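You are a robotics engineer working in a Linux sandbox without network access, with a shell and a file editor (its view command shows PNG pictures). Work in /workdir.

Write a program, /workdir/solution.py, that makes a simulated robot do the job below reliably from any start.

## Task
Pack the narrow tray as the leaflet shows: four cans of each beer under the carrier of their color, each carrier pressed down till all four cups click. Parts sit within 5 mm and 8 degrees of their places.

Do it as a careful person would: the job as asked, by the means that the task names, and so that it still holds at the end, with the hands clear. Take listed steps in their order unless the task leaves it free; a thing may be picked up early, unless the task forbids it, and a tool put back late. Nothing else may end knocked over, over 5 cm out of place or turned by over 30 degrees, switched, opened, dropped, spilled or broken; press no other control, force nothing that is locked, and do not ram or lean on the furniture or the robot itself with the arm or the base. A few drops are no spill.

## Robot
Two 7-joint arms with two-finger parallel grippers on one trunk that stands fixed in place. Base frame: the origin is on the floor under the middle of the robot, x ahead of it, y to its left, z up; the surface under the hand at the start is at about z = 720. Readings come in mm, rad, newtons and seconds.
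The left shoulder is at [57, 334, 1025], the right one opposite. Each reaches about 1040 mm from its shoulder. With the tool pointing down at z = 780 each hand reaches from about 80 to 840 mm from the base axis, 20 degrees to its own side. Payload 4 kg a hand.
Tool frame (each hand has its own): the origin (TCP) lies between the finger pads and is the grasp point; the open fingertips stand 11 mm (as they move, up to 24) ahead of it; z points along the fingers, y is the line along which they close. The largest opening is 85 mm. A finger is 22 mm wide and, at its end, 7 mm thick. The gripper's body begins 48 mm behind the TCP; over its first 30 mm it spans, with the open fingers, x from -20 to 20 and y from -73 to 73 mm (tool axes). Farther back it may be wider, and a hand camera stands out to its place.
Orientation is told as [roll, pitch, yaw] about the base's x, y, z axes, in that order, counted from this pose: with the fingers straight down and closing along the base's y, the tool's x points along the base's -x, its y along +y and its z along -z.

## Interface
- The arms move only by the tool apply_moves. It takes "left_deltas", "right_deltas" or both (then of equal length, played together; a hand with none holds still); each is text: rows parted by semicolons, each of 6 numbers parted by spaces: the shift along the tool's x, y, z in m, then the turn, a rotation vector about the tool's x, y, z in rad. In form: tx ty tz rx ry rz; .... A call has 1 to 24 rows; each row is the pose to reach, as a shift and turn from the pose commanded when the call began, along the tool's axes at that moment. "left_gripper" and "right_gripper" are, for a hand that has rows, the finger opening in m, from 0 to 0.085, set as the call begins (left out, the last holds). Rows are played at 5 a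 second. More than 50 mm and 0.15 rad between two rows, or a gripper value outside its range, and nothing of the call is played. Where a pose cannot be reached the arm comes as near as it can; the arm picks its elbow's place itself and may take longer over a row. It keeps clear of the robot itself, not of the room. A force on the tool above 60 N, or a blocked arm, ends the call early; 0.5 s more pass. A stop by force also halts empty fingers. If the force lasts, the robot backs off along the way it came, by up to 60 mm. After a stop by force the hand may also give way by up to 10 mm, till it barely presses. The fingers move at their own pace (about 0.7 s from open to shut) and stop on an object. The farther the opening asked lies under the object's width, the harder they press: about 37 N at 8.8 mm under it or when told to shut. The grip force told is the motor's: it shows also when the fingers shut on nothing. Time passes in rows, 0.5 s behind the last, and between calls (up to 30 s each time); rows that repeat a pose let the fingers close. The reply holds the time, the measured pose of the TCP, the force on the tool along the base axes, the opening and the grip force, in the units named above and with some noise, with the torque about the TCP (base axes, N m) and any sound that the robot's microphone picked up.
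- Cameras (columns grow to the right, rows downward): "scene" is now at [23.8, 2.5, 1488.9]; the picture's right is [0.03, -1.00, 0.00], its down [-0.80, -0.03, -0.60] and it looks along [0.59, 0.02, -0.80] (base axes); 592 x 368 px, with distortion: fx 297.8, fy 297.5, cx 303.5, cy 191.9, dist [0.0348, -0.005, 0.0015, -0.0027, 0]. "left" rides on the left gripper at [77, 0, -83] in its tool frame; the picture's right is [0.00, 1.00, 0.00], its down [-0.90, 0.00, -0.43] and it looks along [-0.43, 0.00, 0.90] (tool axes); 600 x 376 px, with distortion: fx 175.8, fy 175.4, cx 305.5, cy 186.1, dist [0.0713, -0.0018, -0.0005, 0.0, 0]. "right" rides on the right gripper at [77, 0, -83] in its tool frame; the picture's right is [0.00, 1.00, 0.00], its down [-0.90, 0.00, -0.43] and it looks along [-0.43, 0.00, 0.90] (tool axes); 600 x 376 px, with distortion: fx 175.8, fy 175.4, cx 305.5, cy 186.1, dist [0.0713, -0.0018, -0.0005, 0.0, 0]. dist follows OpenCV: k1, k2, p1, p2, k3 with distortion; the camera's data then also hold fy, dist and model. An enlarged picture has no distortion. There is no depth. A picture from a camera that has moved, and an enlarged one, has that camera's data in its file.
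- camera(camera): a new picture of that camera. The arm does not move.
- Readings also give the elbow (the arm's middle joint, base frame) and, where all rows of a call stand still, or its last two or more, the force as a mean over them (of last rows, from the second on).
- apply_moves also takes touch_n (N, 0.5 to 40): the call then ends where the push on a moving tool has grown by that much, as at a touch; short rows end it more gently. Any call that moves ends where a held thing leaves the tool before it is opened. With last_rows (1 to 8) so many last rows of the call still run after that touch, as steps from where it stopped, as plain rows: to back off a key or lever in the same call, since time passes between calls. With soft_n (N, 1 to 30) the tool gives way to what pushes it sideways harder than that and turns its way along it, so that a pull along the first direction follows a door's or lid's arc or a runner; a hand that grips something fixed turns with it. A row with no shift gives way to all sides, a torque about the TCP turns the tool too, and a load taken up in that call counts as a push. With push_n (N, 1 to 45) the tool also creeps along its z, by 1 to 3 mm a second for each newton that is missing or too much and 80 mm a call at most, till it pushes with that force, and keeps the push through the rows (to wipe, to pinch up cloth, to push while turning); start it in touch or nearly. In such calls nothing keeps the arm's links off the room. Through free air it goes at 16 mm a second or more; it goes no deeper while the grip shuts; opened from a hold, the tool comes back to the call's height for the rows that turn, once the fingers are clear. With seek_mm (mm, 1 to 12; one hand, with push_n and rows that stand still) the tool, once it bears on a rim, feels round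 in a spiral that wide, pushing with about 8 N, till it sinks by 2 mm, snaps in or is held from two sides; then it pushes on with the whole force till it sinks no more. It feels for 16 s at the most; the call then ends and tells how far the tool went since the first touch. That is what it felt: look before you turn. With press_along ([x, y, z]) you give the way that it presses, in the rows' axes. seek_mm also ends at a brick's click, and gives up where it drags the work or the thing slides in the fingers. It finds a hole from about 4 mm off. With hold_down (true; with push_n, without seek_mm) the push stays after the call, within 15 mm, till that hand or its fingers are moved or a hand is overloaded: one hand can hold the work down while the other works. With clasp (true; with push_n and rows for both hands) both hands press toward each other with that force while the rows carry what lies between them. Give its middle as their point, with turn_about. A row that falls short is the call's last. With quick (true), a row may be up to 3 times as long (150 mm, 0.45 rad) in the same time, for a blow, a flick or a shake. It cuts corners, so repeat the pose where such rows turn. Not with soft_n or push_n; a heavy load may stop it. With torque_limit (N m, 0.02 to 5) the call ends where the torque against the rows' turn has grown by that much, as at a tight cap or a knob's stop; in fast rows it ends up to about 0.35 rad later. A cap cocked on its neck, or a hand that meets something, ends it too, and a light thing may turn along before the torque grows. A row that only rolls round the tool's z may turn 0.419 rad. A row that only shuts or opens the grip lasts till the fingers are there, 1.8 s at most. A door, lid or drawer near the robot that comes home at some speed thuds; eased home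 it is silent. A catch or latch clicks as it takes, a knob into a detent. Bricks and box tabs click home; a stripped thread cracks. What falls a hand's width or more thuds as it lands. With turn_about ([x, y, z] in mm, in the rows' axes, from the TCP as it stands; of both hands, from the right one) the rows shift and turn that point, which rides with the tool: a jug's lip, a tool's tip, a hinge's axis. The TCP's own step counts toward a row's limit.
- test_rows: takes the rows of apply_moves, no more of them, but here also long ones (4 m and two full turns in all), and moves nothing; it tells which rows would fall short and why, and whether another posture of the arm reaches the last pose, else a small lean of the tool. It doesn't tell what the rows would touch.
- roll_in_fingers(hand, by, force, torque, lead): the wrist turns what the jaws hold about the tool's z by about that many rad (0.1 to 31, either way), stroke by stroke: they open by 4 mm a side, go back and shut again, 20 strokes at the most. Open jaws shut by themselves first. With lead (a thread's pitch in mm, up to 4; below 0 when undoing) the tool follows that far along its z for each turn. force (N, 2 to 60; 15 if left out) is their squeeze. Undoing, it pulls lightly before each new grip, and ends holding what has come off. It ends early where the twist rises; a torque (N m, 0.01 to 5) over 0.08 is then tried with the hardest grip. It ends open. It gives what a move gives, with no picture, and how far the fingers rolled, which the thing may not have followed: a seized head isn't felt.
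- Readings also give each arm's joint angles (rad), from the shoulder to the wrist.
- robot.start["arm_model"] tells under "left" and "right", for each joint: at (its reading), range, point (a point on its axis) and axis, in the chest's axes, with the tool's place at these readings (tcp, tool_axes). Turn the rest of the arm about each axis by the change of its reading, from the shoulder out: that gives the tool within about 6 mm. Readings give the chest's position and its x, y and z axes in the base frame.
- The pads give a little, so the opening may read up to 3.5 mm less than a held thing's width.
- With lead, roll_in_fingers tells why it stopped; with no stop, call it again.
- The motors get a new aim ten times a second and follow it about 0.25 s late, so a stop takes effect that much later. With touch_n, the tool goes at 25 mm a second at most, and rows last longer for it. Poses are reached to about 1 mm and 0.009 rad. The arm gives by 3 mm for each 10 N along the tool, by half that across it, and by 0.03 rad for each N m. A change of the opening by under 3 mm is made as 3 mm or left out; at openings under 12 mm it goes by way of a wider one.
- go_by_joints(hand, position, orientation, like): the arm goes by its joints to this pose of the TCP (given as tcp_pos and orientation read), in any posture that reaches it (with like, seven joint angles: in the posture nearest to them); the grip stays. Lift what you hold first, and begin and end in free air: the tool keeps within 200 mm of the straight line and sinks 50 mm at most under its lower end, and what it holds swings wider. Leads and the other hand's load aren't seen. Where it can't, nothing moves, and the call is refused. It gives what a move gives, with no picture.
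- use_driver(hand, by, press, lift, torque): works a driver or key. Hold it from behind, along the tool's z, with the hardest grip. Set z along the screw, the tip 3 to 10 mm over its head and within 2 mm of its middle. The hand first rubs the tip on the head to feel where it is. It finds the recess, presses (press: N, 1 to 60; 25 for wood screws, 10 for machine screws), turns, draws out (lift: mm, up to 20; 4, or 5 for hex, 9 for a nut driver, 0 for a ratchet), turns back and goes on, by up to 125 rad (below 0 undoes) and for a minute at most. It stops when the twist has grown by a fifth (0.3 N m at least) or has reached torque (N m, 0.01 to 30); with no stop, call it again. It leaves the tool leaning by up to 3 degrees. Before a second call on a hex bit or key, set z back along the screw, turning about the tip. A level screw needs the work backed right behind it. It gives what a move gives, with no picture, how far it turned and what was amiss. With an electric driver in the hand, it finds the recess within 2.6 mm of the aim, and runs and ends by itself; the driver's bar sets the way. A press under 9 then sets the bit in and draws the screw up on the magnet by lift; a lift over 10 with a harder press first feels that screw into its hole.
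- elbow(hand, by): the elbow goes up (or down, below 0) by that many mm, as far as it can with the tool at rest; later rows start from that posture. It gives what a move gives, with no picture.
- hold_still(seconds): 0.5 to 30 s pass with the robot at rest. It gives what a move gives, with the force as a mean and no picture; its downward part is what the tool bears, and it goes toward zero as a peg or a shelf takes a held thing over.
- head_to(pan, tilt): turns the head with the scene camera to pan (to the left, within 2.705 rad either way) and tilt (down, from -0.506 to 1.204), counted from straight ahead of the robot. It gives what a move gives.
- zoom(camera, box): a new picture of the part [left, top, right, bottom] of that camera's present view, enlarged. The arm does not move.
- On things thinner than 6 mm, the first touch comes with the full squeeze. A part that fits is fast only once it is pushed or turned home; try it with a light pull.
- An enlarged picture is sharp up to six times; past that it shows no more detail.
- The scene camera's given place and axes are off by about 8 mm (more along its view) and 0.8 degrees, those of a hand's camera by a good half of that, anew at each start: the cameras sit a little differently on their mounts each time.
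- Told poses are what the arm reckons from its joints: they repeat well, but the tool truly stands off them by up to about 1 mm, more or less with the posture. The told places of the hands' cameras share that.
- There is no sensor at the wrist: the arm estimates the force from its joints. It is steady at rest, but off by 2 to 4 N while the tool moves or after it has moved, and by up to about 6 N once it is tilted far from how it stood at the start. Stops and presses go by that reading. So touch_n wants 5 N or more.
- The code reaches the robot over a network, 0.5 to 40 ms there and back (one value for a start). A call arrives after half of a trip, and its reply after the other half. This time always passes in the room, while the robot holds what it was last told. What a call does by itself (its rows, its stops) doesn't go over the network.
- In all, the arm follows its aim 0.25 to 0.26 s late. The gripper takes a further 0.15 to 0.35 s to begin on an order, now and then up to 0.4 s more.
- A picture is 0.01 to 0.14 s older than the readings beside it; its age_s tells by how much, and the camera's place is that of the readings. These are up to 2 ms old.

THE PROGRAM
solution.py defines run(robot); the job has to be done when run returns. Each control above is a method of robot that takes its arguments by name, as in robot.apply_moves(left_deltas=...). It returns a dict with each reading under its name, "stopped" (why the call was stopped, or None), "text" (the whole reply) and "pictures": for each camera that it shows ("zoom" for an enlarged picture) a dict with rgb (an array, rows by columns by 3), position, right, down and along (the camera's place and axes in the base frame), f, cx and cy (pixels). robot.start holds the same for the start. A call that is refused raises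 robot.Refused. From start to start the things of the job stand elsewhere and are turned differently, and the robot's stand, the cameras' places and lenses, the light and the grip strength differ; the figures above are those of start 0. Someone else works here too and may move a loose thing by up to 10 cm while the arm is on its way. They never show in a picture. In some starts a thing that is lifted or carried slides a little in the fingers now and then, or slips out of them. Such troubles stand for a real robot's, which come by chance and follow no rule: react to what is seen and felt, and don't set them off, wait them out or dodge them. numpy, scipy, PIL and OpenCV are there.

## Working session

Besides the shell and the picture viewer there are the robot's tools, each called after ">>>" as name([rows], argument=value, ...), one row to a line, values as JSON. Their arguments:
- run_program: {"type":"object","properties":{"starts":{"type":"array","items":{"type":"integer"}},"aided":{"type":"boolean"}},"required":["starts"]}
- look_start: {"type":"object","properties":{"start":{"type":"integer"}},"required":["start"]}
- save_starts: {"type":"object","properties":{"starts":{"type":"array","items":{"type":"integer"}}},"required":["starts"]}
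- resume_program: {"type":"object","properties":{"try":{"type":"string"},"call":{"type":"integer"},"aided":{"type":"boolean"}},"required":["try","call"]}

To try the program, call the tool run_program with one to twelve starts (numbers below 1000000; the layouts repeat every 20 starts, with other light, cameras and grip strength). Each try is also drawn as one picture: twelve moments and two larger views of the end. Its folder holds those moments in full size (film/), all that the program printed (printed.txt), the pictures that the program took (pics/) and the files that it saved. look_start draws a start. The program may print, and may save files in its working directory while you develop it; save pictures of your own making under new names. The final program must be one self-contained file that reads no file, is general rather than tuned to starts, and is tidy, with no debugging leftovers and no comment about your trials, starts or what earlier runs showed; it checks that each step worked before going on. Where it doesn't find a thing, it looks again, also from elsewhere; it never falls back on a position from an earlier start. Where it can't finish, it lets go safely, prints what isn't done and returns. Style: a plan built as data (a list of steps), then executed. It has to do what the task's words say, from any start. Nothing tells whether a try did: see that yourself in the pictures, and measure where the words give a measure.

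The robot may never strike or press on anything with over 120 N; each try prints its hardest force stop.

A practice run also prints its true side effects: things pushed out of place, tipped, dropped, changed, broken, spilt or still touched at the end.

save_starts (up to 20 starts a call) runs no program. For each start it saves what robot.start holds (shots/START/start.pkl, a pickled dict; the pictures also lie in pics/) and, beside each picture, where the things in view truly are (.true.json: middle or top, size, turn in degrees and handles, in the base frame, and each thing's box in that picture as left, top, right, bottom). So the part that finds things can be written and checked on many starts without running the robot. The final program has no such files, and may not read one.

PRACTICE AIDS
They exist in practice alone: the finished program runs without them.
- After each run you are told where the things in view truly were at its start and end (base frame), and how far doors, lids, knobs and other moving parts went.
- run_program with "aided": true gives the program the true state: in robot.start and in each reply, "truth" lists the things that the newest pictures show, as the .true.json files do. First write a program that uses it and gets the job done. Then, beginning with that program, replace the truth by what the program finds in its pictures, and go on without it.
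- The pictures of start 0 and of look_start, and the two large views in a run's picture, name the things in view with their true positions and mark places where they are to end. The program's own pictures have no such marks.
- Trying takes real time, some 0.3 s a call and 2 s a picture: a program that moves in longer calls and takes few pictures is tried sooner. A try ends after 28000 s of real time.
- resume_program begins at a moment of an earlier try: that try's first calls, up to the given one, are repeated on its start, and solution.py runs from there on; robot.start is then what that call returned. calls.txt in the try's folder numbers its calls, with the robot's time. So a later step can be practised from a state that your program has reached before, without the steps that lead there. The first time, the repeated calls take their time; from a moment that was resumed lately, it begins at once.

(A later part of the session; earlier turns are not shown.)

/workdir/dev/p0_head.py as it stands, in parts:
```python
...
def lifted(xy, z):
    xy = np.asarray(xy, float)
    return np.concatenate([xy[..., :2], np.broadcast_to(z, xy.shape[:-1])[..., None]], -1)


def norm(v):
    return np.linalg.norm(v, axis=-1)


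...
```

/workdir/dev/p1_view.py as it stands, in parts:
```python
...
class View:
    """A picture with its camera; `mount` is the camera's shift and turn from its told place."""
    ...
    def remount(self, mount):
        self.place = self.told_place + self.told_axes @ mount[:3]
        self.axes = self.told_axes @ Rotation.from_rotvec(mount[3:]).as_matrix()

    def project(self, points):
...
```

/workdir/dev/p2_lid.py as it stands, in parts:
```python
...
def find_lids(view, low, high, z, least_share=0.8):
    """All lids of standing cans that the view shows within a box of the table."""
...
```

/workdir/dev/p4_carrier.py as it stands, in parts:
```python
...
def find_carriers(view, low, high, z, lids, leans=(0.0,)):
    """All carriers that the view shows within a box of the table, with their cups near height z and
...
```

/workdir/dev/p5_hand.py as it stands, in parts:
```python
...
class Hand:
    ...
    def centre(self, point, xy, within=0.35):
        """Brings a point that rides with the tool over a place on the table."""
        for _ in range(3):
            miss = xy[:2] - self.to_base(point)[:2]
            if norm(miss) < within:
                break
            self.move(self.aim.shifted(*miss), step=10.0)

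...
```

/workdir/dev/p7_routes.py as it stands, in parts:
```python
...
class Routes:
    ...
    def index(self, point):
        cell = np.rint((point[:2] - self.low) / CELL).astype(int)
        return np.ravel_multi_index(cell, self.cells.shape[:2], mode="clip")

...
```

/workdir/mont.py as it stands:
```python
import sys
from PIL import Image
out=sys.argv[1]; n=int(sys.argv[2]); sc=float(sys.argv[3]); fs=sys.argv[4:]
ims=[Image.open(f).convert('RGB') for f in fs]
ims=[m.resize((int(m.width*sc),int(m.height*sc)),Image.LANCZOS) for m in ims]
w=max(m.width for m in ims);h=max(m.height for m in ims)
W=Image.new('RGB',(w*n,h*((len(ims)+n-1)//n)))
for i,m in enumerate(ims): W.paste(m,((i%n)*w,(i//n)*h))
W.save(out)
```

>>> run_program(starts=[108,109,111,112,113,115,116,117,118,119])

```text
start 108: the program ran to its end; ended at 777 s after 604 calls; force stops 0; side effects: none; picture: runs/072_start108/film.png
truly, at the start (base frame, mm): 
truly, at the end (base frame, mm): narrow can tray middle [513.0, 29.0, 750.0], turned -90.0 degrees; orange can carrier middle [513.0, 163.0, 883.0], turned -90.0 degrees; blue can carrier middle [514.0, 28.0, 883.0], turned -90.0 degrees; white can carrier middle [515.0, -105.0, 883.0], turned -90.0 degrees; amber ale can middle [479.0, 196.0, 802.0], turned -14.0 degrees; amber ale can middle [546.0, 197.0, 802.0], turned -150.0 degrees; amber ale can middle [546.0, 130.0, 802.0], turned 24.0 degrees; amber ale can middle [480.0, 130.0, 802.0], turned 42.0 degrees; pale ale can middle [547.0, 61.0, 802.0], turned 80.0 degrees; pale ale can middle [481.0, 61.0, 802.0], turned -16.0 degrees; pale ale can middle [547.0, -5.0, 802.0], turned 108.0 degrees; pale ale can middle [481.0, -5.0, 802.0], turned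 18.0 degrees; wheat beer can middle [482.0, -72.0, 802.0], turned 179.0 degrees; wheat beer can middle [548.0, -72.0, 802.0], turned -108.0 degrees; wheat beer can middle [481.0, -138.0, 802.0], turned -119.0 degrees; wheat beer can middle [548.0, -139.0, 802.0], turned 95.0 degrees
Setback while trying to stand two cans of their beer in column 2 of the tray: the left hand was stopped: stopped in row 5 (left hand): the held thing left the tool; the commanded pose is now the measured one
Setback while trying to stand two cans of their beer in column 2 of the tray: the right hand was stopped: stopped in row 6 (right hand): the held thing left the tool; the commanded pose is now the measured one
The tray is packed and all twelve cups have clicked.

start 109: the program ran to its end; ended at 747 s after 586 calls; force stops 0; side effects: none; picture: runs/072_start109/film.png
truly, at the start (base frame, mm): 
truly, at the end (base frame, mm): narrow can tray middle [463.0, 54.0, 750.0], turned -91.0 degrees; orange can carrier middle [468.0, 187.0, 883.0], turned -91.0 degrees; blue can carrier middle [464.0, 53.0, 883.0], turned -91.0 degrees; white can carrier middle [461.0, -82.0, 883.0], turned -92.0 degrees; amber ale can middle [502.0, 219.0, 802.0], turned -14.0 degrees; amber ale can middle [436.0, 221.0, 802.0], turned -111.0 degrees; amber ale can middle [434.0, 154.0, 802.0], turned 20.0 degrees; amber ale can middle [501.0, 153.0, 802.0], turned -63.0 degrees; pale ale can middle [432.0, 87.0, 802.0], turned 66.0 degrees; pale ale can middle [498.0, 85.0, 802.0], turned 11.0 degrees; pale ale can middle [430.0, 20.0, 802.0], turned -142.0 degrees; pale ale can middle [497.0, 19.0, 802.0], turned 38.0 degrees; wheat beer can middle [429.0, -48.0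, 802.0], turned 168.0 degrees; wheat beer can middle [496.0, -49.0, 802.0], turned -116.0 degrees; wheat beer can middle [427.0, -114.0, 802.0], turned -146.0 degrees; wheat beer can middle [494.0, -116.0, 802.0], turned 38.0 degrees
Setback while trying to lay its carrier on the middle four cans: the packed cans don't stand as they did
The tray is packed and all twelve cups have clicked.

start 111: the program ran to its end; ended at 754 s after 573 calls; force stops 0; side effects: none; picture: runs/072_start111/film.png
truly, at the start (base frame, mm): 
truly, at the end (base frame, mm): narrow can tray middle [552.0, 64.0, 750.0], turned -90.0 degrees; orange can carrier middle [552.0, 196.0, 883.0], turned -90.0 degrees; blue can carrier middle [552.0, 63.0, 883.0], turned -90.0 degrees; white can carrier middle [552.0, -70.0, 883.0], turned -90.0 degrees; amber ale can middle [585.0, 230.0, 802.0], turned -14.0 degrees; amber ale can middle [519.0, 230.0, 802.0], turned -161.0 degrees; amber ale can middle [586.0, 163.0, 802.0], turned 85.0 degrees; amber ale can middle [519.0, 163.0, 802.0], turned 42.0 degrees; pale ale can middle [518.0, 96.0, 802.0], turned 66.0 degrees; pale ale can middle [585.0, 96.0, 802.0], turned 21.0 degrees; pale ale can middle [585.0, 29.0, 802.0], turned 68.0 degrees; pale ale can middle [519.0, 29.0, 802.0], turned -82.0 degrees; wheat beer can middle [586.0, -37.0, 802.0], turned -78.0 degrees; wheat beer can middle [519.0, -37.0, 802.0], turned 149.0 degrees; wheat beer can middle [585.0, -103.0, 802.0], turned -143.0 degrees; wheat beer can middle [519.0, -103.0, 802.0], turned 42.0 degrees
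The tray is packed and all twelve cups have clicked.

start 112: the program ran to its end; ended at 757 s after 600 calls; force stops 0; side effects: none; picture: runs/072_start112/film.png
truly, at the start (base frame, mm): 
truly, at the end (base frame, mm): narrow can tray middle [478.0, -45.0, 750.0], turned -91.0 degrees; orange can carrier middle [483.0, 88.0, 883.0], turned -90.0 degrees; blue can carrier middle [479.0, -47.0, 883.0], turned -92.0 degrees; white can carrier middle [474.0, -180.0, 883.0], turned -91.0 degrees; amber ale can middle [449.0, 121.0, 802.0], turned -14.0 degrees; amber ale can middle [516.0, 121.0, 802.0], turned -171.0 degrees; amber ale can middle [516.0, 54.0, 802.0], turned -59.0 degrees; amber ale can middle [449.0, 55.0, 802.0], turned 60.0 degrees; pale ale can middle [447.0, -12.0, 802.0], turned 29.0 degrees; pale ale can middle [514.0, -15.0, 802.0], turned -1.0 degrees; pale ale can middle [511.0, -81.0, 802.0], turned 130.0 degrees; pale ale can middle [445.0, -79.0, 802.0], turned 83.0 degrees; wheat beer can middle [508.0, -147.0, 802.0], turned 180.0 degrees; wheat beer can middle [441.0, -146.0, 802.0], turned 124.0 degrees; wheat beer can middle [440.0, -213.0, 802.0], turned -126.0 degrees; wheat beer can middle [507.0, -214.0, 802.0], turned 62.0 degrees
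Setback while trying to stand two cans of their beer in column 4 of the tray: the right hand was stopped: stopped in row 6 (right hand): the held thing left the tool; the commanded pose is now the measured one
The tray is packed and all twelve cups have clicked.

start 113: the program ran to its end; ended at 732 s after 570 calls; force stops 0; side effects: none; picture: runs/072_start113/film.png
truly, at the start (base frame, mm): 
truly, at the end (base frame, mm): narrow can tray middle [468.0, 28.0, 750.0], turned -91.0 degrees; orange can carrier middle [470.0, 162.0, 883.0], turned -90.0 degrees; blue can carrier middle [470.0, 27.0, 883.0], turned -91.0 degrees; white can carrier middle [466.0, -106.0, 883.0], turned -91.0 degrees; amber ale can middle [437.0, 195.0, 802.0], turned -17.0 degrees; amber ale can middle [504.0, 195.0, 802.0], turned -148.0 degrees; amber ale can middle [437.0, 129.0, 802.0], turned 45.0 degrees; amber ale can middle [503.0, 128.0, 802.0], turned 35.0 degrees; pale ale can middle [503.0, 60.0, 802.0], turned 81.0 degrees; pale ale can middle [437.0, 61.0, 802.0], turned -18.0 degrees; pale ale can middle [503.0, -6.0, 802.0], turned 80.0 degrees; pale ale can middle [436.0, -6.0, 802.0], turned 1.0 degrees; wheat beer can middle [500.0, -73.0, 802.0], turned -92.0 degrees; wheat beer can middle [434.0, -72.0, 802.0], turned 154.0 degrees; wheat beer can middle [432.0, -138.0, 802.0], turned -135.0 degrees; wheat beer can middle [499.0, -140.0, 802.0], turned 90.0 degrees
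The tray is packed and all twelve cups have clicked.

start 115: the program ran to its end; ended at 869 s after 675 calls; force stops 0; side effects: none; picture: runs/072_start115/film.png
truly, at the start (base frame, mm): 
truly, at the end (base frame, mm): narrow can tray middle [495.0, 86.0, 750.0], turned 94.0 degrees; orange can carrier middle [487.0, 219.0, 883.0], turned -86.0 degrees; blue can carrier middle [496.0, 84.0, 883.0], turned -86.0 degrees; white can carrier middle [504.0, -50.0, 883.0], turned -86.0 degrees; amber ale can middle [517.0, 254.0, 802.0], turned -20.0 degrees; amber ale can middle [451.0, 249.0, 802.0], turned -129.0 degrees; amber ale can middle [522.0, 188.0, 802.0], turned 13.0 degrees; amber ale can middle [456.0, 183.0, 802.0], turned 34.0 degrees; pale ale can middle [460.0, 115.0, 802.0], turned -18.0 degrees; pale ale can middle [527.0, 120.0, 802.0], turned 3.0 degrees; pale ale can middle [532.0, 54.0, 802.0], turned 103.0 degrees; pale ale can middle [465.0, 49.0, 802.0], turned 8.0 degrees; wheat beer can middle [535.0, -15.0, 802.0], turned 166.0 degrees; wheat beer can middle [469.0, -19.0, 802.0], turned 121.0 degrees; wheat beer can middle [473.0, -85.0, 802.0], turned -172.0 degrees; wheat beer can middle [539.0, -81.0, 802.0], turned 66.0 degrees
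Setback while trying to stand two cans of their beer in column 1 of the tray: the left hand was stopped: stopped in row 5 (left hand): the held thing left the tool; the commanded pose is now the measured one
Setback while trying to stand two cans of their beer in column 1 of the tray: the left hand was stopped: stopped in row 6 (left hand): the held thing left the tool; the commanded pose is now the measured one
Setback while trying to stand two cans of their beer in column 2 of the tray: the left hand was stopped: stopped in row 5 (left hand): the held thing left the tool; the commanded pose is now the measured one
Setback while trying to stand two cans of their beer in column 5 of the tray: the left hand was stopped: stopped in row 5 (left hand): the held thing left the tool; the commanded pose is now the measured one
Setback while trying to stand two cans of their beer in column 5 of the tray: the left hand was stopped: stopped in row 4 (left hand): the held thing left the tool; the commanded pose is now the measured one
The tray is packed and all twelve cups have clicked.

start 116: the program ran to its end; ended at 784 s after 615 calls; force stops 0; side effects: none; picture: runs/072_start116/film.png
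truly, at the start (base frame, mm): 
truly, at the end (base frame, mm): narrow can tray middle [569.0, -41.0, 750.0], turned -95.0 degrees; orange can carrier middle [581.0, 92.0, 883.0], turned -94.0 degrees; blue can carrier middle [570.0, -41.0, 883.0], turned -95.0 degrees; white can carrier middle [558.0, -174.0, 883.0], turned -95.0 degrees; amber ale can middle [551.0, 128.0, 802.0], turned -16.0 degrees; amber ale can middle [617.0, 122.0, 802.0], turned -147.0 degrees; amber ale can middle [612.0, 56.0, 802.0], turned -71.0 degrees; amber ale can middle [545.0, 61.0, 802.0], turned 49.0 degrees; pale ale can middle [539.0, -5.0, 802.0], turned 80.0 degrees; pale ale can middle [606.0, -10.0, 802.0], turned 33.0 degrees; pale ale can middle [600.0, -76.0, 802.0], turned 94.0 degrees; pale ale can middle [534.0, -71.0, 802.0], turned 41.0 degrees; wheat beer can middle [594.0, -143.0, 802.0], turned -37.0 degrees; wheat beer can middle [528.0, -138.0, 802.0], turned -117.0 degrees; wheat beer can middle [522.0, -204.0, 802.0], turned -142.0 degrees; wheat beer can middle [588.0, -210.0, 802.0], turned 67.0 degrees
Setback while trying to stand two cans of their beer in column 4 of the tray: the right hand was stopped: stopped in row 6 (right hand): the held thing left the tool; the commanded pose is now the measured one
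Setback while trying to stand two cans of their beer in column 5 of the tray: the left hand was stopped: stopped in row 4 (left hand): the held thing left the tool; the commanded pose is now the measured one
The tray is packed and all twelve cups have clicked.

start 117: the program ran to its end; ended at 754 s after 565 calls; force stops 0; side effects: none; picture: runs/072_start117/film.png
truly, at the start (base frame, mm): 
truly, at the end (base frame, mm): narrow can tray middle [642.0, -46.0, 750.0], turned -89.0 degrees; orange can carrier middle [640.0, 87.0, 883.0], turned -89.0 degrees; blue can carrier middle [643.0, -46.0, 883.0], turned -88.0 degrees; white can carrier middle [647.0, -180.0, 883.0], turned -89.0 degrees; amber ale can middle [673.0, 121.0, 802.0], turned -7.0 degrees; amber ale can middle [606.0, 120.0, 802.0], turned -134.0 degrees; amber ale can middle [608.0, 53.0, 802.0], turned -51.0 degrees; amber ale can middle [674.0, 55.0, 802.0], turned -123.0 degrees; pale ale can middle [675.0, -12.0, 802.0], turned 158.0 degrees; pale ale can middle [608.0, -14.0, 802.0], turned 26.0 degrees; pale ale can middle [677.0, -78.0, 802.0], turned 109.0 degrees; pale ale can middle [611.0, -81.0, 802.0], turned -79.0 degrees; wheat beer can middle [679.0, -146.0, 802.0], turned -82.0 degrees; wheat beer can middle [613.0, -148.0, 802.0], turned 157.0 degrees; wheat beer can middle [614.0, -214.0, 802.0], turned -122.0 degrees; wheat beer can middle [681.0, -213.0, 802.0], turned 48.0 degrees
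The tray is packed and all twelve cups have clicked.

start 118: the program ran to its end; ended at 771 s after 598 calls; force stops 0; side effects: none; picture: runs/072_start118/film.png
truly, at the start (base frame, mm): 
truly, at the end (base frame, mm): narrow can tray middle [480.0, -11.0, 750.0], turned -86.0 degrees; orange can carrier middle [472.0, 123.0, 883.0], turned -85.0 degrees; blue can carrier middle [481.0, -11.0, 883.0], turned -85.0 degrees; white can carrier middle [490.0, -145.0, 883.0], turned -87.0 degrees; amber ale can middle [435.0, 153.0, 802.0], turned -15.0 degrees; amber ale can middle [502.0, 159.0, 802.0], turned -178.0 degrees; amber ale can middle [441.0, 87.0, 802.0], turned 97.0 degrees; amber ale can middle [508.0, 93.0, 802.0], turned 50.0 degrees; pale ale can middle [512.0, 24.0, 802.0], turned -9.0 degrees; pale ale can middle [445.0, 19.0, 802.0], turned -70.0 degrees; pale ale can middle [517.0, -42.0, 802.0], turned 45.0 degrees; pale ale can middle [450.0, -47.0, 802.0], turned -39.0 degrees; wheat beer can middle [521.0, -109.0, 802.0], turned -81.0 degrees; wheat beer can middle [455.0, -113.0, 802.0], turned 133.0 degrees; wheat beer can middle [459.0, -180.0, 802.0], turned -128.0 degrees; wheat beer can middle [525.0, -176.0, 802.0], turned 105.0 degrees
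The tray is packed and all twelve cups have clicked.

start 119: the program ran to its end; ended at 751 s after 568 calls; force stops 0; side effects: none; picture: runs/072_start119/film.png
truly, at the start (base frame, mm): 
truly, at the end (base frame, mm): narrow can tray middle [695.0, 2.0, 750.0], turned -91.0 degrees; orange can carrier middle [699.0, 136.0, 883.0], turned -91.0 degrees; blue can carrier middle [697.0, 1.0, 883.0], turned -91.0 degrees; white can carrier middle [695.0, -132.0, 883.0], turned -91.0 degrees; amber ale can middle [733.0, 169.0, 802.0], turned -7.0 degrees; amber ale can middle [666.0, 169.0, 802.0], turned -107.0 degrees; amber ale can middle [732.0, 102.0, 802.0], turned 82.0 degrees; amber ale can middle [666.0, 103.0, 802.0], turned 27.0 degrees; pale ale can middle [664.0, 34.0, 802.0], turned 74.0 degrees; pale ale can middle [731.0, 33.0, 802.0], turned 98.0 degrees; pale ale can middle [730.0, -33.0, 802.0], turned 114.0 degrees; pale ale can middle [663.0, -32.0, 802.0], turned -81.0 degrees; wheat beer can middle [662.0, -98.0, 802.0], turned -177.0 degrees; wheat beer can middle [729.0, -99.0, 802.0], turned -66.0 degrees; wheat beer can middle [661.0, -165.0, 802.0], turned -137.0 degrees; wheat beer can middle [728.0, -166.0, 802.0], turned 115.0 degrees
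The tray is packed and all twelve cups have clicked.
```

```bash
cd /workdir; python3 - <<'E'
from PIL import Image
ims=[Image.open(f'runs/072_start{s}/film.png').crop((0,600,640,1000)) for s in (108,109,111,112,113,115,116,117,118,119)]
W=Image.new('RGB',(640*3,400*4),'white')
for i,im in enumerate(ims): W.paste(im,(640*(i%3),400*(i//3)))
W.save('/tmp/ends.png')
E
ls runs/072_start109/pics | grep png | tail -32 | tr '\n' ' '; ls runs/072_start109/film; tail -n 175 runs/072_start109/calls.txt | grep -v apply_moves | tr '\n' ';'
```

```text
472_zoom.png 473_zoom.png 495_zoom.png 496_zoom.png 497_zoom.png 500_zoom.png 505_zoom.png 516_zoom.png 517_zoom.png 518_zoom.png 541_zoom.png 542_zoom.png 543_zoom.png 546_zoom.png 551_zoom.png 562_zoom.png 563_zoom.png 564_zoom.png 565_zoom.png 566_zoom.png 567_zoom.png 590_zoom.png 591_zoom.png 592_zoom.png 595_zoom.png 600_zoom.png 609_zoom.png 610_zoom.png 611_zoom.png 634_zoom.png 635_zoom.png 636_zoom.png 00_0s.png
01_34s.png
02_58s.png
03_96s.png
04_122s.png
05_173s.png
06_226s.png
07_316s.png
08_401s.png
09_557s.png
10_652s.png
11_747s.png
414 490.6 s test_rows;416 493.2 s zoom;417 493.6 s zoom;418 494.1 s test_rows;420 496.6 s test_rows;421 496.6 s zoom;426 502.7 s zoom;427 502.8 s zoom;429 506.8 s zoom;430 506.9 s zoom;449 527.8 s test_rows;451 530.4 s zoom;452 530.5 s zoom;453 531.1 s zoom;454 531.5 s test_rows;456 535.3 s zoom;461 543.4 s zoom;469 558.0 s test_rows;471 560.4 s zoom;472 560.4 s zoom;473 561.6 s zoom;474 561.9 s test_rows;493 593.9 s test_rows;495 596.3 s zoom;496 596.4 s zoom;497 597.6 s zoom;498 598.0 s test_rows;500 602.5 s zoom;505 610.6 s zoom;513 624.9 s test_rows;515 627.6 s zoom;516 627.6 s zoom;517 630.5 s zoom;518 630.8 s zoom;519 630.8 s zoom;520 632.1 s zoom;521 632.5 s test_rows;540 666.1 s test_rows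;542 669.7 s zoom;543 669.8 s zoom;544 671.0 s zoom;545 671.4 s test_rows;547 676.5 s zoom;552 685.2 s zoom;558 697.7 s test_rows;560 700.4 s zoom;561 700.4 s zoom;562 701.6 s zoom;563 701.9 s test_rows;582 739.8 s test_rows;584 743.4 s zoom;585 743.4 s zoom;586 747.3 s zoom;
```

View /tmp/ends.png

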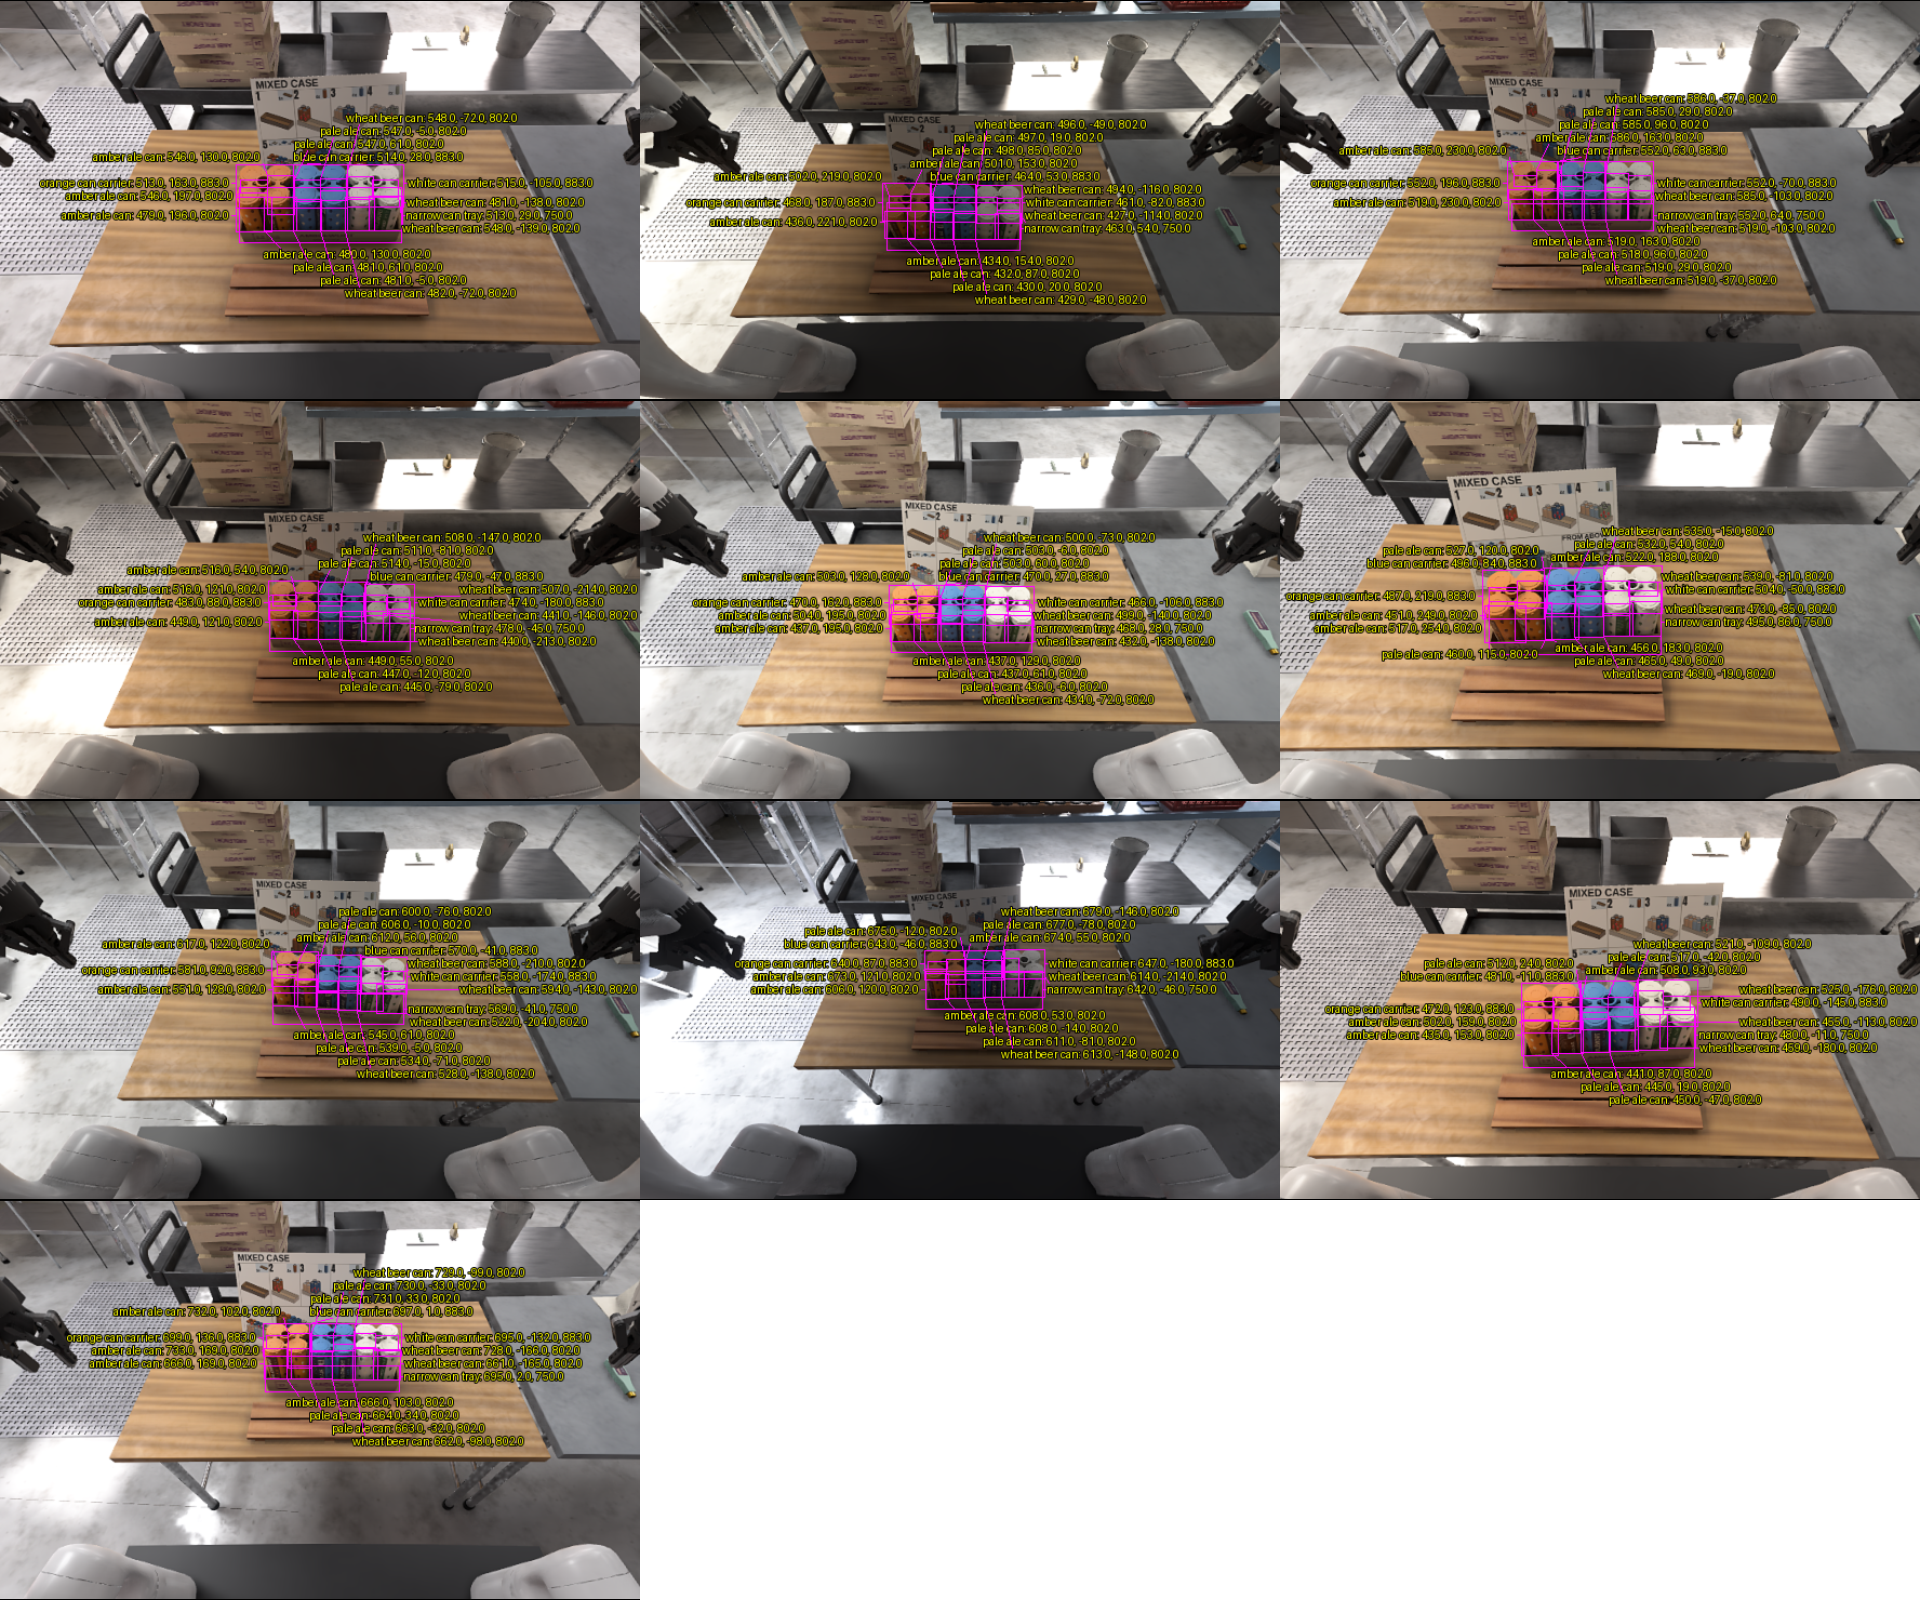

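```bash
cd /workdir/dev; cat p2_lid.py | sed -n 1,60p; sed -n 1,22p t68.py; cd ..; python3 mont.py /tmp/m.png 2 1.3 runs/072_start109/pics/56[3467]_zoom.png
```

```text
# ---------------------------------------------------------------- cans

@dataclass
class Lid:
    """The top of a standing can; `share` tells how much of its rim the picture showed."""
    centre: np.ndarray
    share: float
    warmth: float
    colour: str = ""


def lid_edges(view, centre, scale=1.0, spread=0.0):
    """The two circles that bound the dark band between a lid's rim and its sunken panel, and the
    band's apparent width; the parameters are x, y, the radius and a widening of the band."""
    ways = np.tile(unit(np.linspace(0, 2 * math.pi, 60, endpoint=False)), (2, 1))
    signs = np.repeat([1.0, -1.0], 60)
    radii = np.where(signs > 0, RIM_RADIUS, PANEL_RADIUS)
    points = lifted(centre[:2] + ways * (radii * scale + signs * spread)[:, None],
                    centre[2] - PANEL_DEPTH * scale * (signs < 0))
    away = (centre[:2] - view.place[:2]) / max(view.place[2] - centre[2], 1.0)
    band = RIM_RADIUS - PANEL_RADIUS + PANEL_DEPTH * ways @ away
    plain = band > max(0.6, 0.9 * view.grain(centre))
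    return Edges(points, ways, signs, np.c_[ways, radii / RIM_RADIUS, signs], plain), band


def fit_lid(view, guess, search=4.0):
    """The lid near `guess`, taken to lie at the guess's height, or None."""
    centre, scale, spread = np.array(guess, float), 1.0, 0.0
    blur, step = max(0.45, 0.9 * view.grain(centre)), max(0.7, search / 12)
    for trials in (trial_grid((search, step), (search, step), (2.1, 0.7), (0, 1)), np.zeros((1, 4))):
        edges, band = lid_edges(view, centre, scale, spread)
        wanted = edges.visible
        edges.visible = wanted & view.shows(edges.points, 4)
        change, found = match_edges(view, edges, trials, blur, 0.03)
        centre[:2] += change[:2]
        scale, spread = scale + change[2] / RIM_RADIUS, spread + change[3]
    ways, share = edges.normals, found.sum() / max(wanted.sum(), 1)
    if share < 0.6 or abs(scale - 1) > 0.12 or abs(spread) > 1.5 * blur:
        return None
    wide = wanted & (band >= np.median(band))
    panel = np.median(view.colours(lifted(centre[:2] + ways[wide] * 18.5 * scale, centre[2] - PANEL_DEPTH)), 0)
    groove = np.median(view.colours(lifted(centre[:2] + ways[wide] * 24.3 * scale, centre[2] - 2)))
    if abs(warmth(panel)) > 0.45 or groove > 0.8 * panel.mean():
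        return None
    facing = unit(bearing(view.place - centre) + np.linspace(-1.5, 1.5, 31))
    shoulder = np.array([centre + lifted(facing * radius, -depth) for radius, depth in ((28.3, 7.5), (29.4, 9.5))])
    warmths = warmth(view.colours(shoulder))[view.shows(shoulder)]
    return Lid(centre, share, np.median(warmths) if len(warmths) else 0.0)


def find_lids(view, low, high, z, least_share=0.8):
    """All lids of standing cans that the view shows within a box of the table."""
    step = 1.5
    grid = level_grid(low, high, step, z)
    valid = view.shows(grid).astype(np.float32)
    votes = circle_votes(view.colours(grid), valid, step, (22.0, 28.0))
    lids = []
    for at in peaks(votes * valid, 15, 0.22, 40):
        lid = fit_lid(view, grid[at], 6.0)
exec(open('base.py').read())
import sys
def debug(*a): pass
S=[s for s in pickle.load(open('/tmp/drops.pkl','rb')) if '056_start37' not in s['f']]
def new_drop(view, centre, LIP, FREE, blur, pol, contrast, most=26.0):
    fits=[]
    for drop in np.arange(0.0, most, 4.0):
        lid = centre - drop * UP
        for trials in (trial_grid((FREE, 0.5), (FREE, 0.5), (2.5, 0.5)), np.zeros((1, 3))):
            inner = lid_edges(view, lid)[0]
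            edges = joined([inner, lid_edges(view, lid, LIP / RIM_RADIUS)[0]])
            rays = view.place - edges.points
            edges.design = np.c_[edges.normals, -(rays[:, :2] * edges.normals).sum(1) / rays[:, 2]]
            edges.signs[60*pol:] = 0
            edges.visible[120:180]=edges.visible[:60] if pol==1 else True; edges.visible[180:]=False
            edges.visible &= view.shows(edges.points, 4)
            change, found = match_edges(view, edges, trials, blur, contrast)
            lid = lid + change
        fits.append((found.sum() / max(edges.visible.sum(), 40), centre[2]-lid[2], *(lid-centre)[:2]))
    return sorted(fits)[::-1]
pairs=[(a,b) for a,b in zip(S,S[1:]) if a['idx']==0 and b['idx']==1]
pairs=[p for i,p in enumerate(pairs) if p[1]['old'][0]<0.72 or i%6==0]
```

View /tmp/m.png

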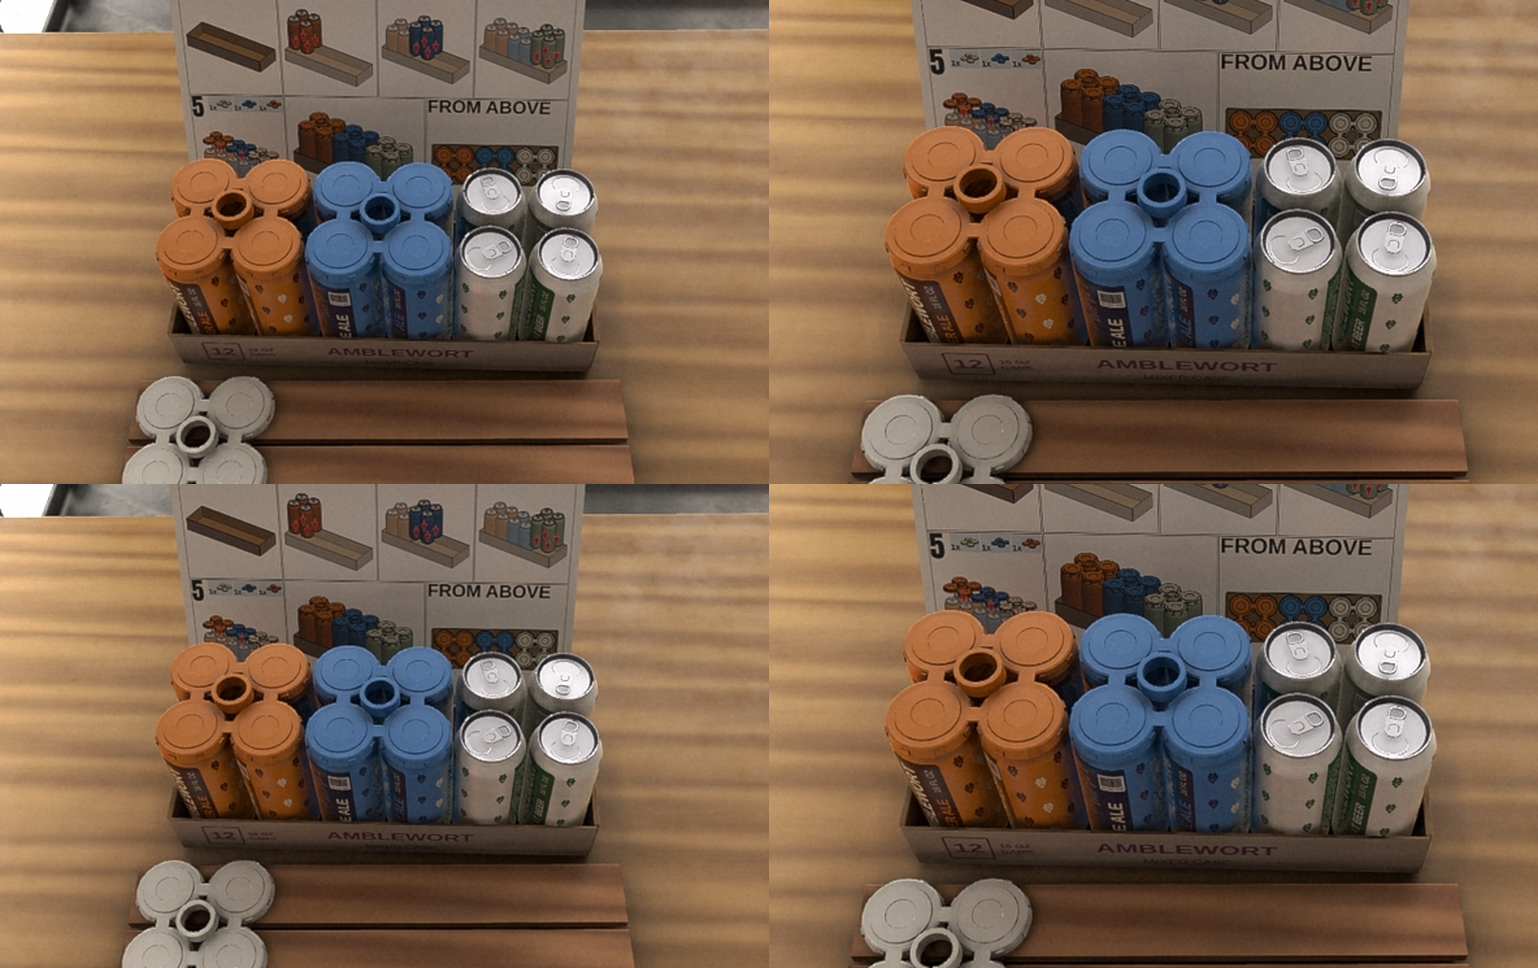

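```bash
cd /workdir/dev; cat base.py; sed -n 60,66p p2_lid.py; cat > t70.py <<'E'
exec(open('base.py').read())
import json
from PIL import Image
def debug(*a): pass
np.set_printoptions(precision=1, suppress=True, linewidth=200)
def load(n):
    f=f'/workdir/runs/072_start109/pics/{n}_zoom'
    d=json.load(open(f+'.json')); d['rgb']=np.array(Image.open(f+'.png').convert('RGB'))
    return View(d)
for n in (543,564,567,592):
    v=load(n)
    print(n,[(l.centre[:2],round(l.share,2)) for l in find_lids(v,np.array([260,-290.]),np.array([660,390.]),880)])
for a,b in ((562,563),(565,566)):
    m=np.array([462,53.])
    for n,low,high,z in ((a,m-(350,400),m+(-20,400),751),(b,m-(180,310),m+(180,310),884.6)):
        print(n,[(c.centre,round(math.degrees(c.lean),1),round(c.share,2),round(c.warmth,2)) for c in find_carriers(load(n),low,high,z,[])])
E
python3 t70.py
```

```text
import glob,os
_d=os.path.dirname(os.path.abspath('base.py'))
for _f in sorted(glob.glob('/workdir/dev/p[0-9]_*.py')): exec(compile(open(_f).read(),_f,'exec'))
from v0 import load, tile
import time,pickle,json
np.set_printoptions(precision=2,suppress=True,linewidth=200)
def top(v,low,high,step,z): return np.ascontiguousarray(v.colours(level_grid(low,high,step,z)).astype(np.uint8)[::-1,::-1])
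def tri(views,pix):
    A=np.zeros((3,3));b=np.zeros(3)
    for v,p in zip(views,pix):
        q=cv2.undistortPoints(np.array([[p]],float),np.array([[v.focal[0],0,v.centre[0]],[0,v.focal[1],v.centre[1]],[0,0,1]]),v.dist).ravel()
        d=v.axes@np.r_[q,1]; d/=norm(d); M=np.eye(3)-np.outer(d,d); A+=M; b+=M@v.place
    return np.linalg.solve(A,b)
def debug(*a): print(*[round(float(x), 3) if isinstance(x, (float, np.floating)) else x for x in a])
class Fake:
    def __init__(s,i=0): s.start=pickle.load(open(f'/workdir/shots/{i}/start.pkl','rb'))
        lid = fit_lid(view, grid[at], 6.0)
        if lid and lid.share > least_share and all(norm(lid.centre - other.centre) > 40 for other in lids):
            lids.append(lid)
    return lids


def lid_drop(view, centre, most=26.0):
543 [(array([438.,  81.]), np.float64(0.99)), (array([504.2,  79.4]), np.float64(0.98)), (array([436.4,  15.9]), np.float64(0.99)), (array([502.7,  14.8]), np.float64(1.0)), (array([501.4, -52.1]), np.float64(0.99)), (array([ 500.6, -118.4]), np.float64(0.99)), (array([ 433.2, -115.2]), np.float64(0.99)), (array([435.1, -48.5]), np.float64(1.0))]
564 [(array([501.4, -52.1]), np.float64(0.98)), (array([ 500.6, -118.4]), np.float64(0.99)), (array([ 433.2, -115.2]), np.float64(0.99)), (array([435.1, -48.5]), np.float64(1.0))]
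567 [(array([501.4, -52.1]), np.float64(1.0)), (array([ 500.6, -118.4]), np.float64(0.99)), (array([ 433.2, -115.2]), np.float64(0.99)), (array([435.1, -48.5]), np.float64(1.0))]
592 [(array([ 500.9, -118.8]), np.float64(1.0)), (array([501.6, -52.5]), np.float64(0.94)), (array([ 433.5, -115.5]), np.float64(0.99)), (array([435.4, -49.6]), np.float64(1.0))]
562 [(array([321. , 217.8, 738.8]), 0.8, np.float64(0.9), np.float32(0.14))]
563 [(array([476.2,  48.6, 875.2]), 0.8, np.float64(0.85), np.float32(-0.61)), (array([483.6, 181.7, 870.6]), 1.0, np.float64(0.71), np.float32(0.96))]
565 [(array([321.1, 217.7, 738.7]), 0.8, np.float64(0.93), np.float32(0.14))]
566 [(array([476.4,  48.7, 875. ]), 0.9, np.float64(0.85), np.float32(-0.61)), (array([482.7, 181.4, 871.7]), 1.1, np.float64(0.72), np.float32(0.98))]
```

```bash
cd /workdir/dev; cat > t70.py <<'E'
exec(open('base.py').read())
from PIL import Image
def debug(*a): pass
np.set_printoptions(precision=1, suppress=True, linewidth=200)
def load(n, mount):
    f=f'/workdir/runs/072_start109/pics/{n}_zoom'
    d=json.load(open(f+'.json')); d['rgb']=np.array(Image.open(f+'.png').convert('RGB'))
    return View(d, mount)
v=load(543,np.zeros(6))
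seen=np.array([l.centre for l in find_lids(v,np.array([260,-290.]),np.array([660,390.]),880)])
true=np.array([(432,87),(498,85),(430,20),(497,19),(429,-48),(496,-49),(427,-114),(494,-116)])-(1,1)
true=lifted(true[norm(seen[:,None,:2]-true).argmin(1)],880.)
pix=v.project(seen)
def res(m):
    v.remount(m); return np.r_[(v.project(true)-pix).ravel(), m/([8]*3+[.015]*3)*.3]
mount=least_squares(res,np.zeros(6),x_scale=[1]*3+[.002]*3).x; print(mount*([1]*3+[57.3]*3))
m=np.array([462,53.]); R=np.random.default_rng(0)
show=lambda cs:[(c.centre,round(math.degrees(c.yaw),1),round(math.degrees(c.lean),1),round(float(c.share),2),round(float(c.warmth),2)) for c in cs]
for k in range(4):
    mo=mount+R.normal(0,1,6)*([.5]*3+[.001]*3)
    print('lids',len(find_lids(load(564,mo),np.array([260,-290.]),np.array([660,390.]),880)))
    for leans in ((0.0,), (0.15, 0.3), (0.45, 0.6)):
        for n,low,high,z in ((562,m-(350,400),m+(-20,400),751),(563,m-(180,310),m+(180,310),884.6)):
            print(' ',leans,n,show(find_carriers(load(n,mo),low,high,z,list(true),leans)))
E
python3 t70.py
```

```text
[ 13.9 -10.6 -20.7  -1.3  -1.2   0. ]
lids 4
  (0.0,) 562 [(array([299.1, 221.1, 759.3]), 0.8, 0.9, 0.92, 0.14)]
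  (0.0,) 563 [(array([459.4,  51.4, 889.2]), -0.7, 1.0, 0.85, -0.61), (array([464.9, 184.6, 887.2]), -0.4, 0.6, 0.71, 0.96)]
  (0.15, 0.3) 562 [(array([320.8, 238.3, 705.9]), 1.1, 6.1, 0.62, 0.14)]
  (0.15, 0.3) 563 [(array([473.8,  52.9, 870.8]), 4.7, 5.0, 0.78, -0.58)]
  (0.45, 0.6) 562 [(array([313.8, 231.3, 726.7]), -5.7, 10.2, 0.63, 0.14)]
  (0.45, 0.6) 563 [(array([422. , -10.1, 827.4]), 10.1, 25.4, 0.59, -0.57)]
lids 4
  (0.0,) 562 [(array([297.2, 220.5, 759.2]), 0.8, 0.9, 0.92, 0.14)]
  (0.0,) 563 [(array([457.7,  50.9, 888.9]), -0.6, 1.0, 0.85, -0.61), (array([463.2, 184.1, 886.7]), -0.4, 0.7, 0.71, 0.96)]
  (0.15, 0.3) 562 [(array([297.2, 220.5, 759.2]), 0.8, 0.9, 0.91, 0.14)]
  (0.15, 0.3) 563 []
  (0.45, 0.6) 562 []
  (0.45, 0.6) 563 []
lids 4
  (0.0,) 562 [(array([297.8, 222.2, 759.8]), 0.8, 0.9, 0.92, 0.14)]
  (0.0,) 563 [(array([458.3,  52.6, 889.6]), -0.6, 1.0, 0.85, -0.61), (array([463.9, 185.9, 887.3]), -0.4, 0.7, 0.7, 0.96)]
  (0.15, 0.3) 562 [(array([319.8, 239.6, 705.7]), 1.0, 6.0, 0.62, 0.14)]
  (0.15, 0.3) 563 [(array([464.3,  52.2, 883.3]), 4.3, 6.2, 0.62, -0.6), (array([463.9, 185.9, 887.3]), -0.4, 0.7, 0.7, 0.96)]
  (0.45, 0.6) 562 []
  (0.45, 0.6) 563 []
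lids 4
  (0.0,) 562 [(array([299.3, 221. , 759.7]), 0.8, 0.9, 0.92, 0.14)]
  (0.0,) 563 [(array([459.5,  51.3, 889.8]), -0.7, 0.9, 0.85, -0.61), (array([465. , 184.6, 887.7]), -0.4, 0.7, 0.71, 0.96)]
  (0.15, 0.3) 562 [(array([299.3, 221. , 759.7]), 0.8, 0.9, 0.92, 0.14)]
  (0.15, 0.3) 563 [(array([474. ,  52.8, 871.2]), 4.7, 5.1, 0.79, -0.58), (array([464.9, 184.6, 887.8]), -0.4, 0.6, 0.72, 0.96)]
  (0.45, 0.6) 562 []
  (0.45, 0.6) 563 []
```

```bash
cd /workdir/dev; python3 - <<'E'
src=open('t70.py').read(); exec(src[:src.index('for k in range(4)')])
from collections import Counter
C=Counter()
for k in range(40):
    mo=mount+R.normal(0,1,6)*([.5]*3+[.001]*3)
    for n in (564,567):
        L=find_lids(load(n,mo),np.array([260,-290.])+R.uniform(0,1.5,2),np.array([660,390.]),880,0.6)
        extra=[(l.centre[:2].round(),round(float(l.share),2)) for l in L if norm(l.centre-true).min()>5]
        C[n,len(L)]+=1
        if extra: print(n,extra)
print(C)
for k in range(25):
    mo=mount+R.normal(0,1,6)*([.5]*3+[.001]*3)
    for leans in ((0.0,),(0.15, 0.3), (0.45, 0.6)):
        out=find_carriers(load(563,mo),m-(180,310)+R.uniform(0,1.5,2),m+(180,310),884.6,list(true),leans)
        odd=[c for c in out if c.lean>0.03 and c.share>0.69]
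        if odd: print(leans,show(odd))
E
```

```text
[ 13.9 -10.6 -20.7  -1.3  -1.2   0. ]
Counter({(564, 4): 40, (567, 4): 40})
(0.15, 0.3) [(array([475.3,  52.5, 867.5]), 4.9, 5.4, 0.77, -0.59)]
(0.15, 0.3) [(array([476. ,  52.9, 870.4]), 4.6, 5.1, 0.81, -0.58)]
(0.15, 0.3) [(array([475.5,  52.6, 869. ]), 5.0, 5.2, 0.81, -0.57)]
(0.15, 0.3) [(array([475.5,  52.5, 867.9]), 4.6, 5.4, 0.76, -0.59)]
(0.15, 0.3) [(array([474.3,  52.9, 868.4]), 5.0, 5.0, 0.76, -0.58)]
(0.15, 0.3) [(array([474.4,  51.2, 869.1]), 5.0, 4.9, 0.83, -0.58)]
```

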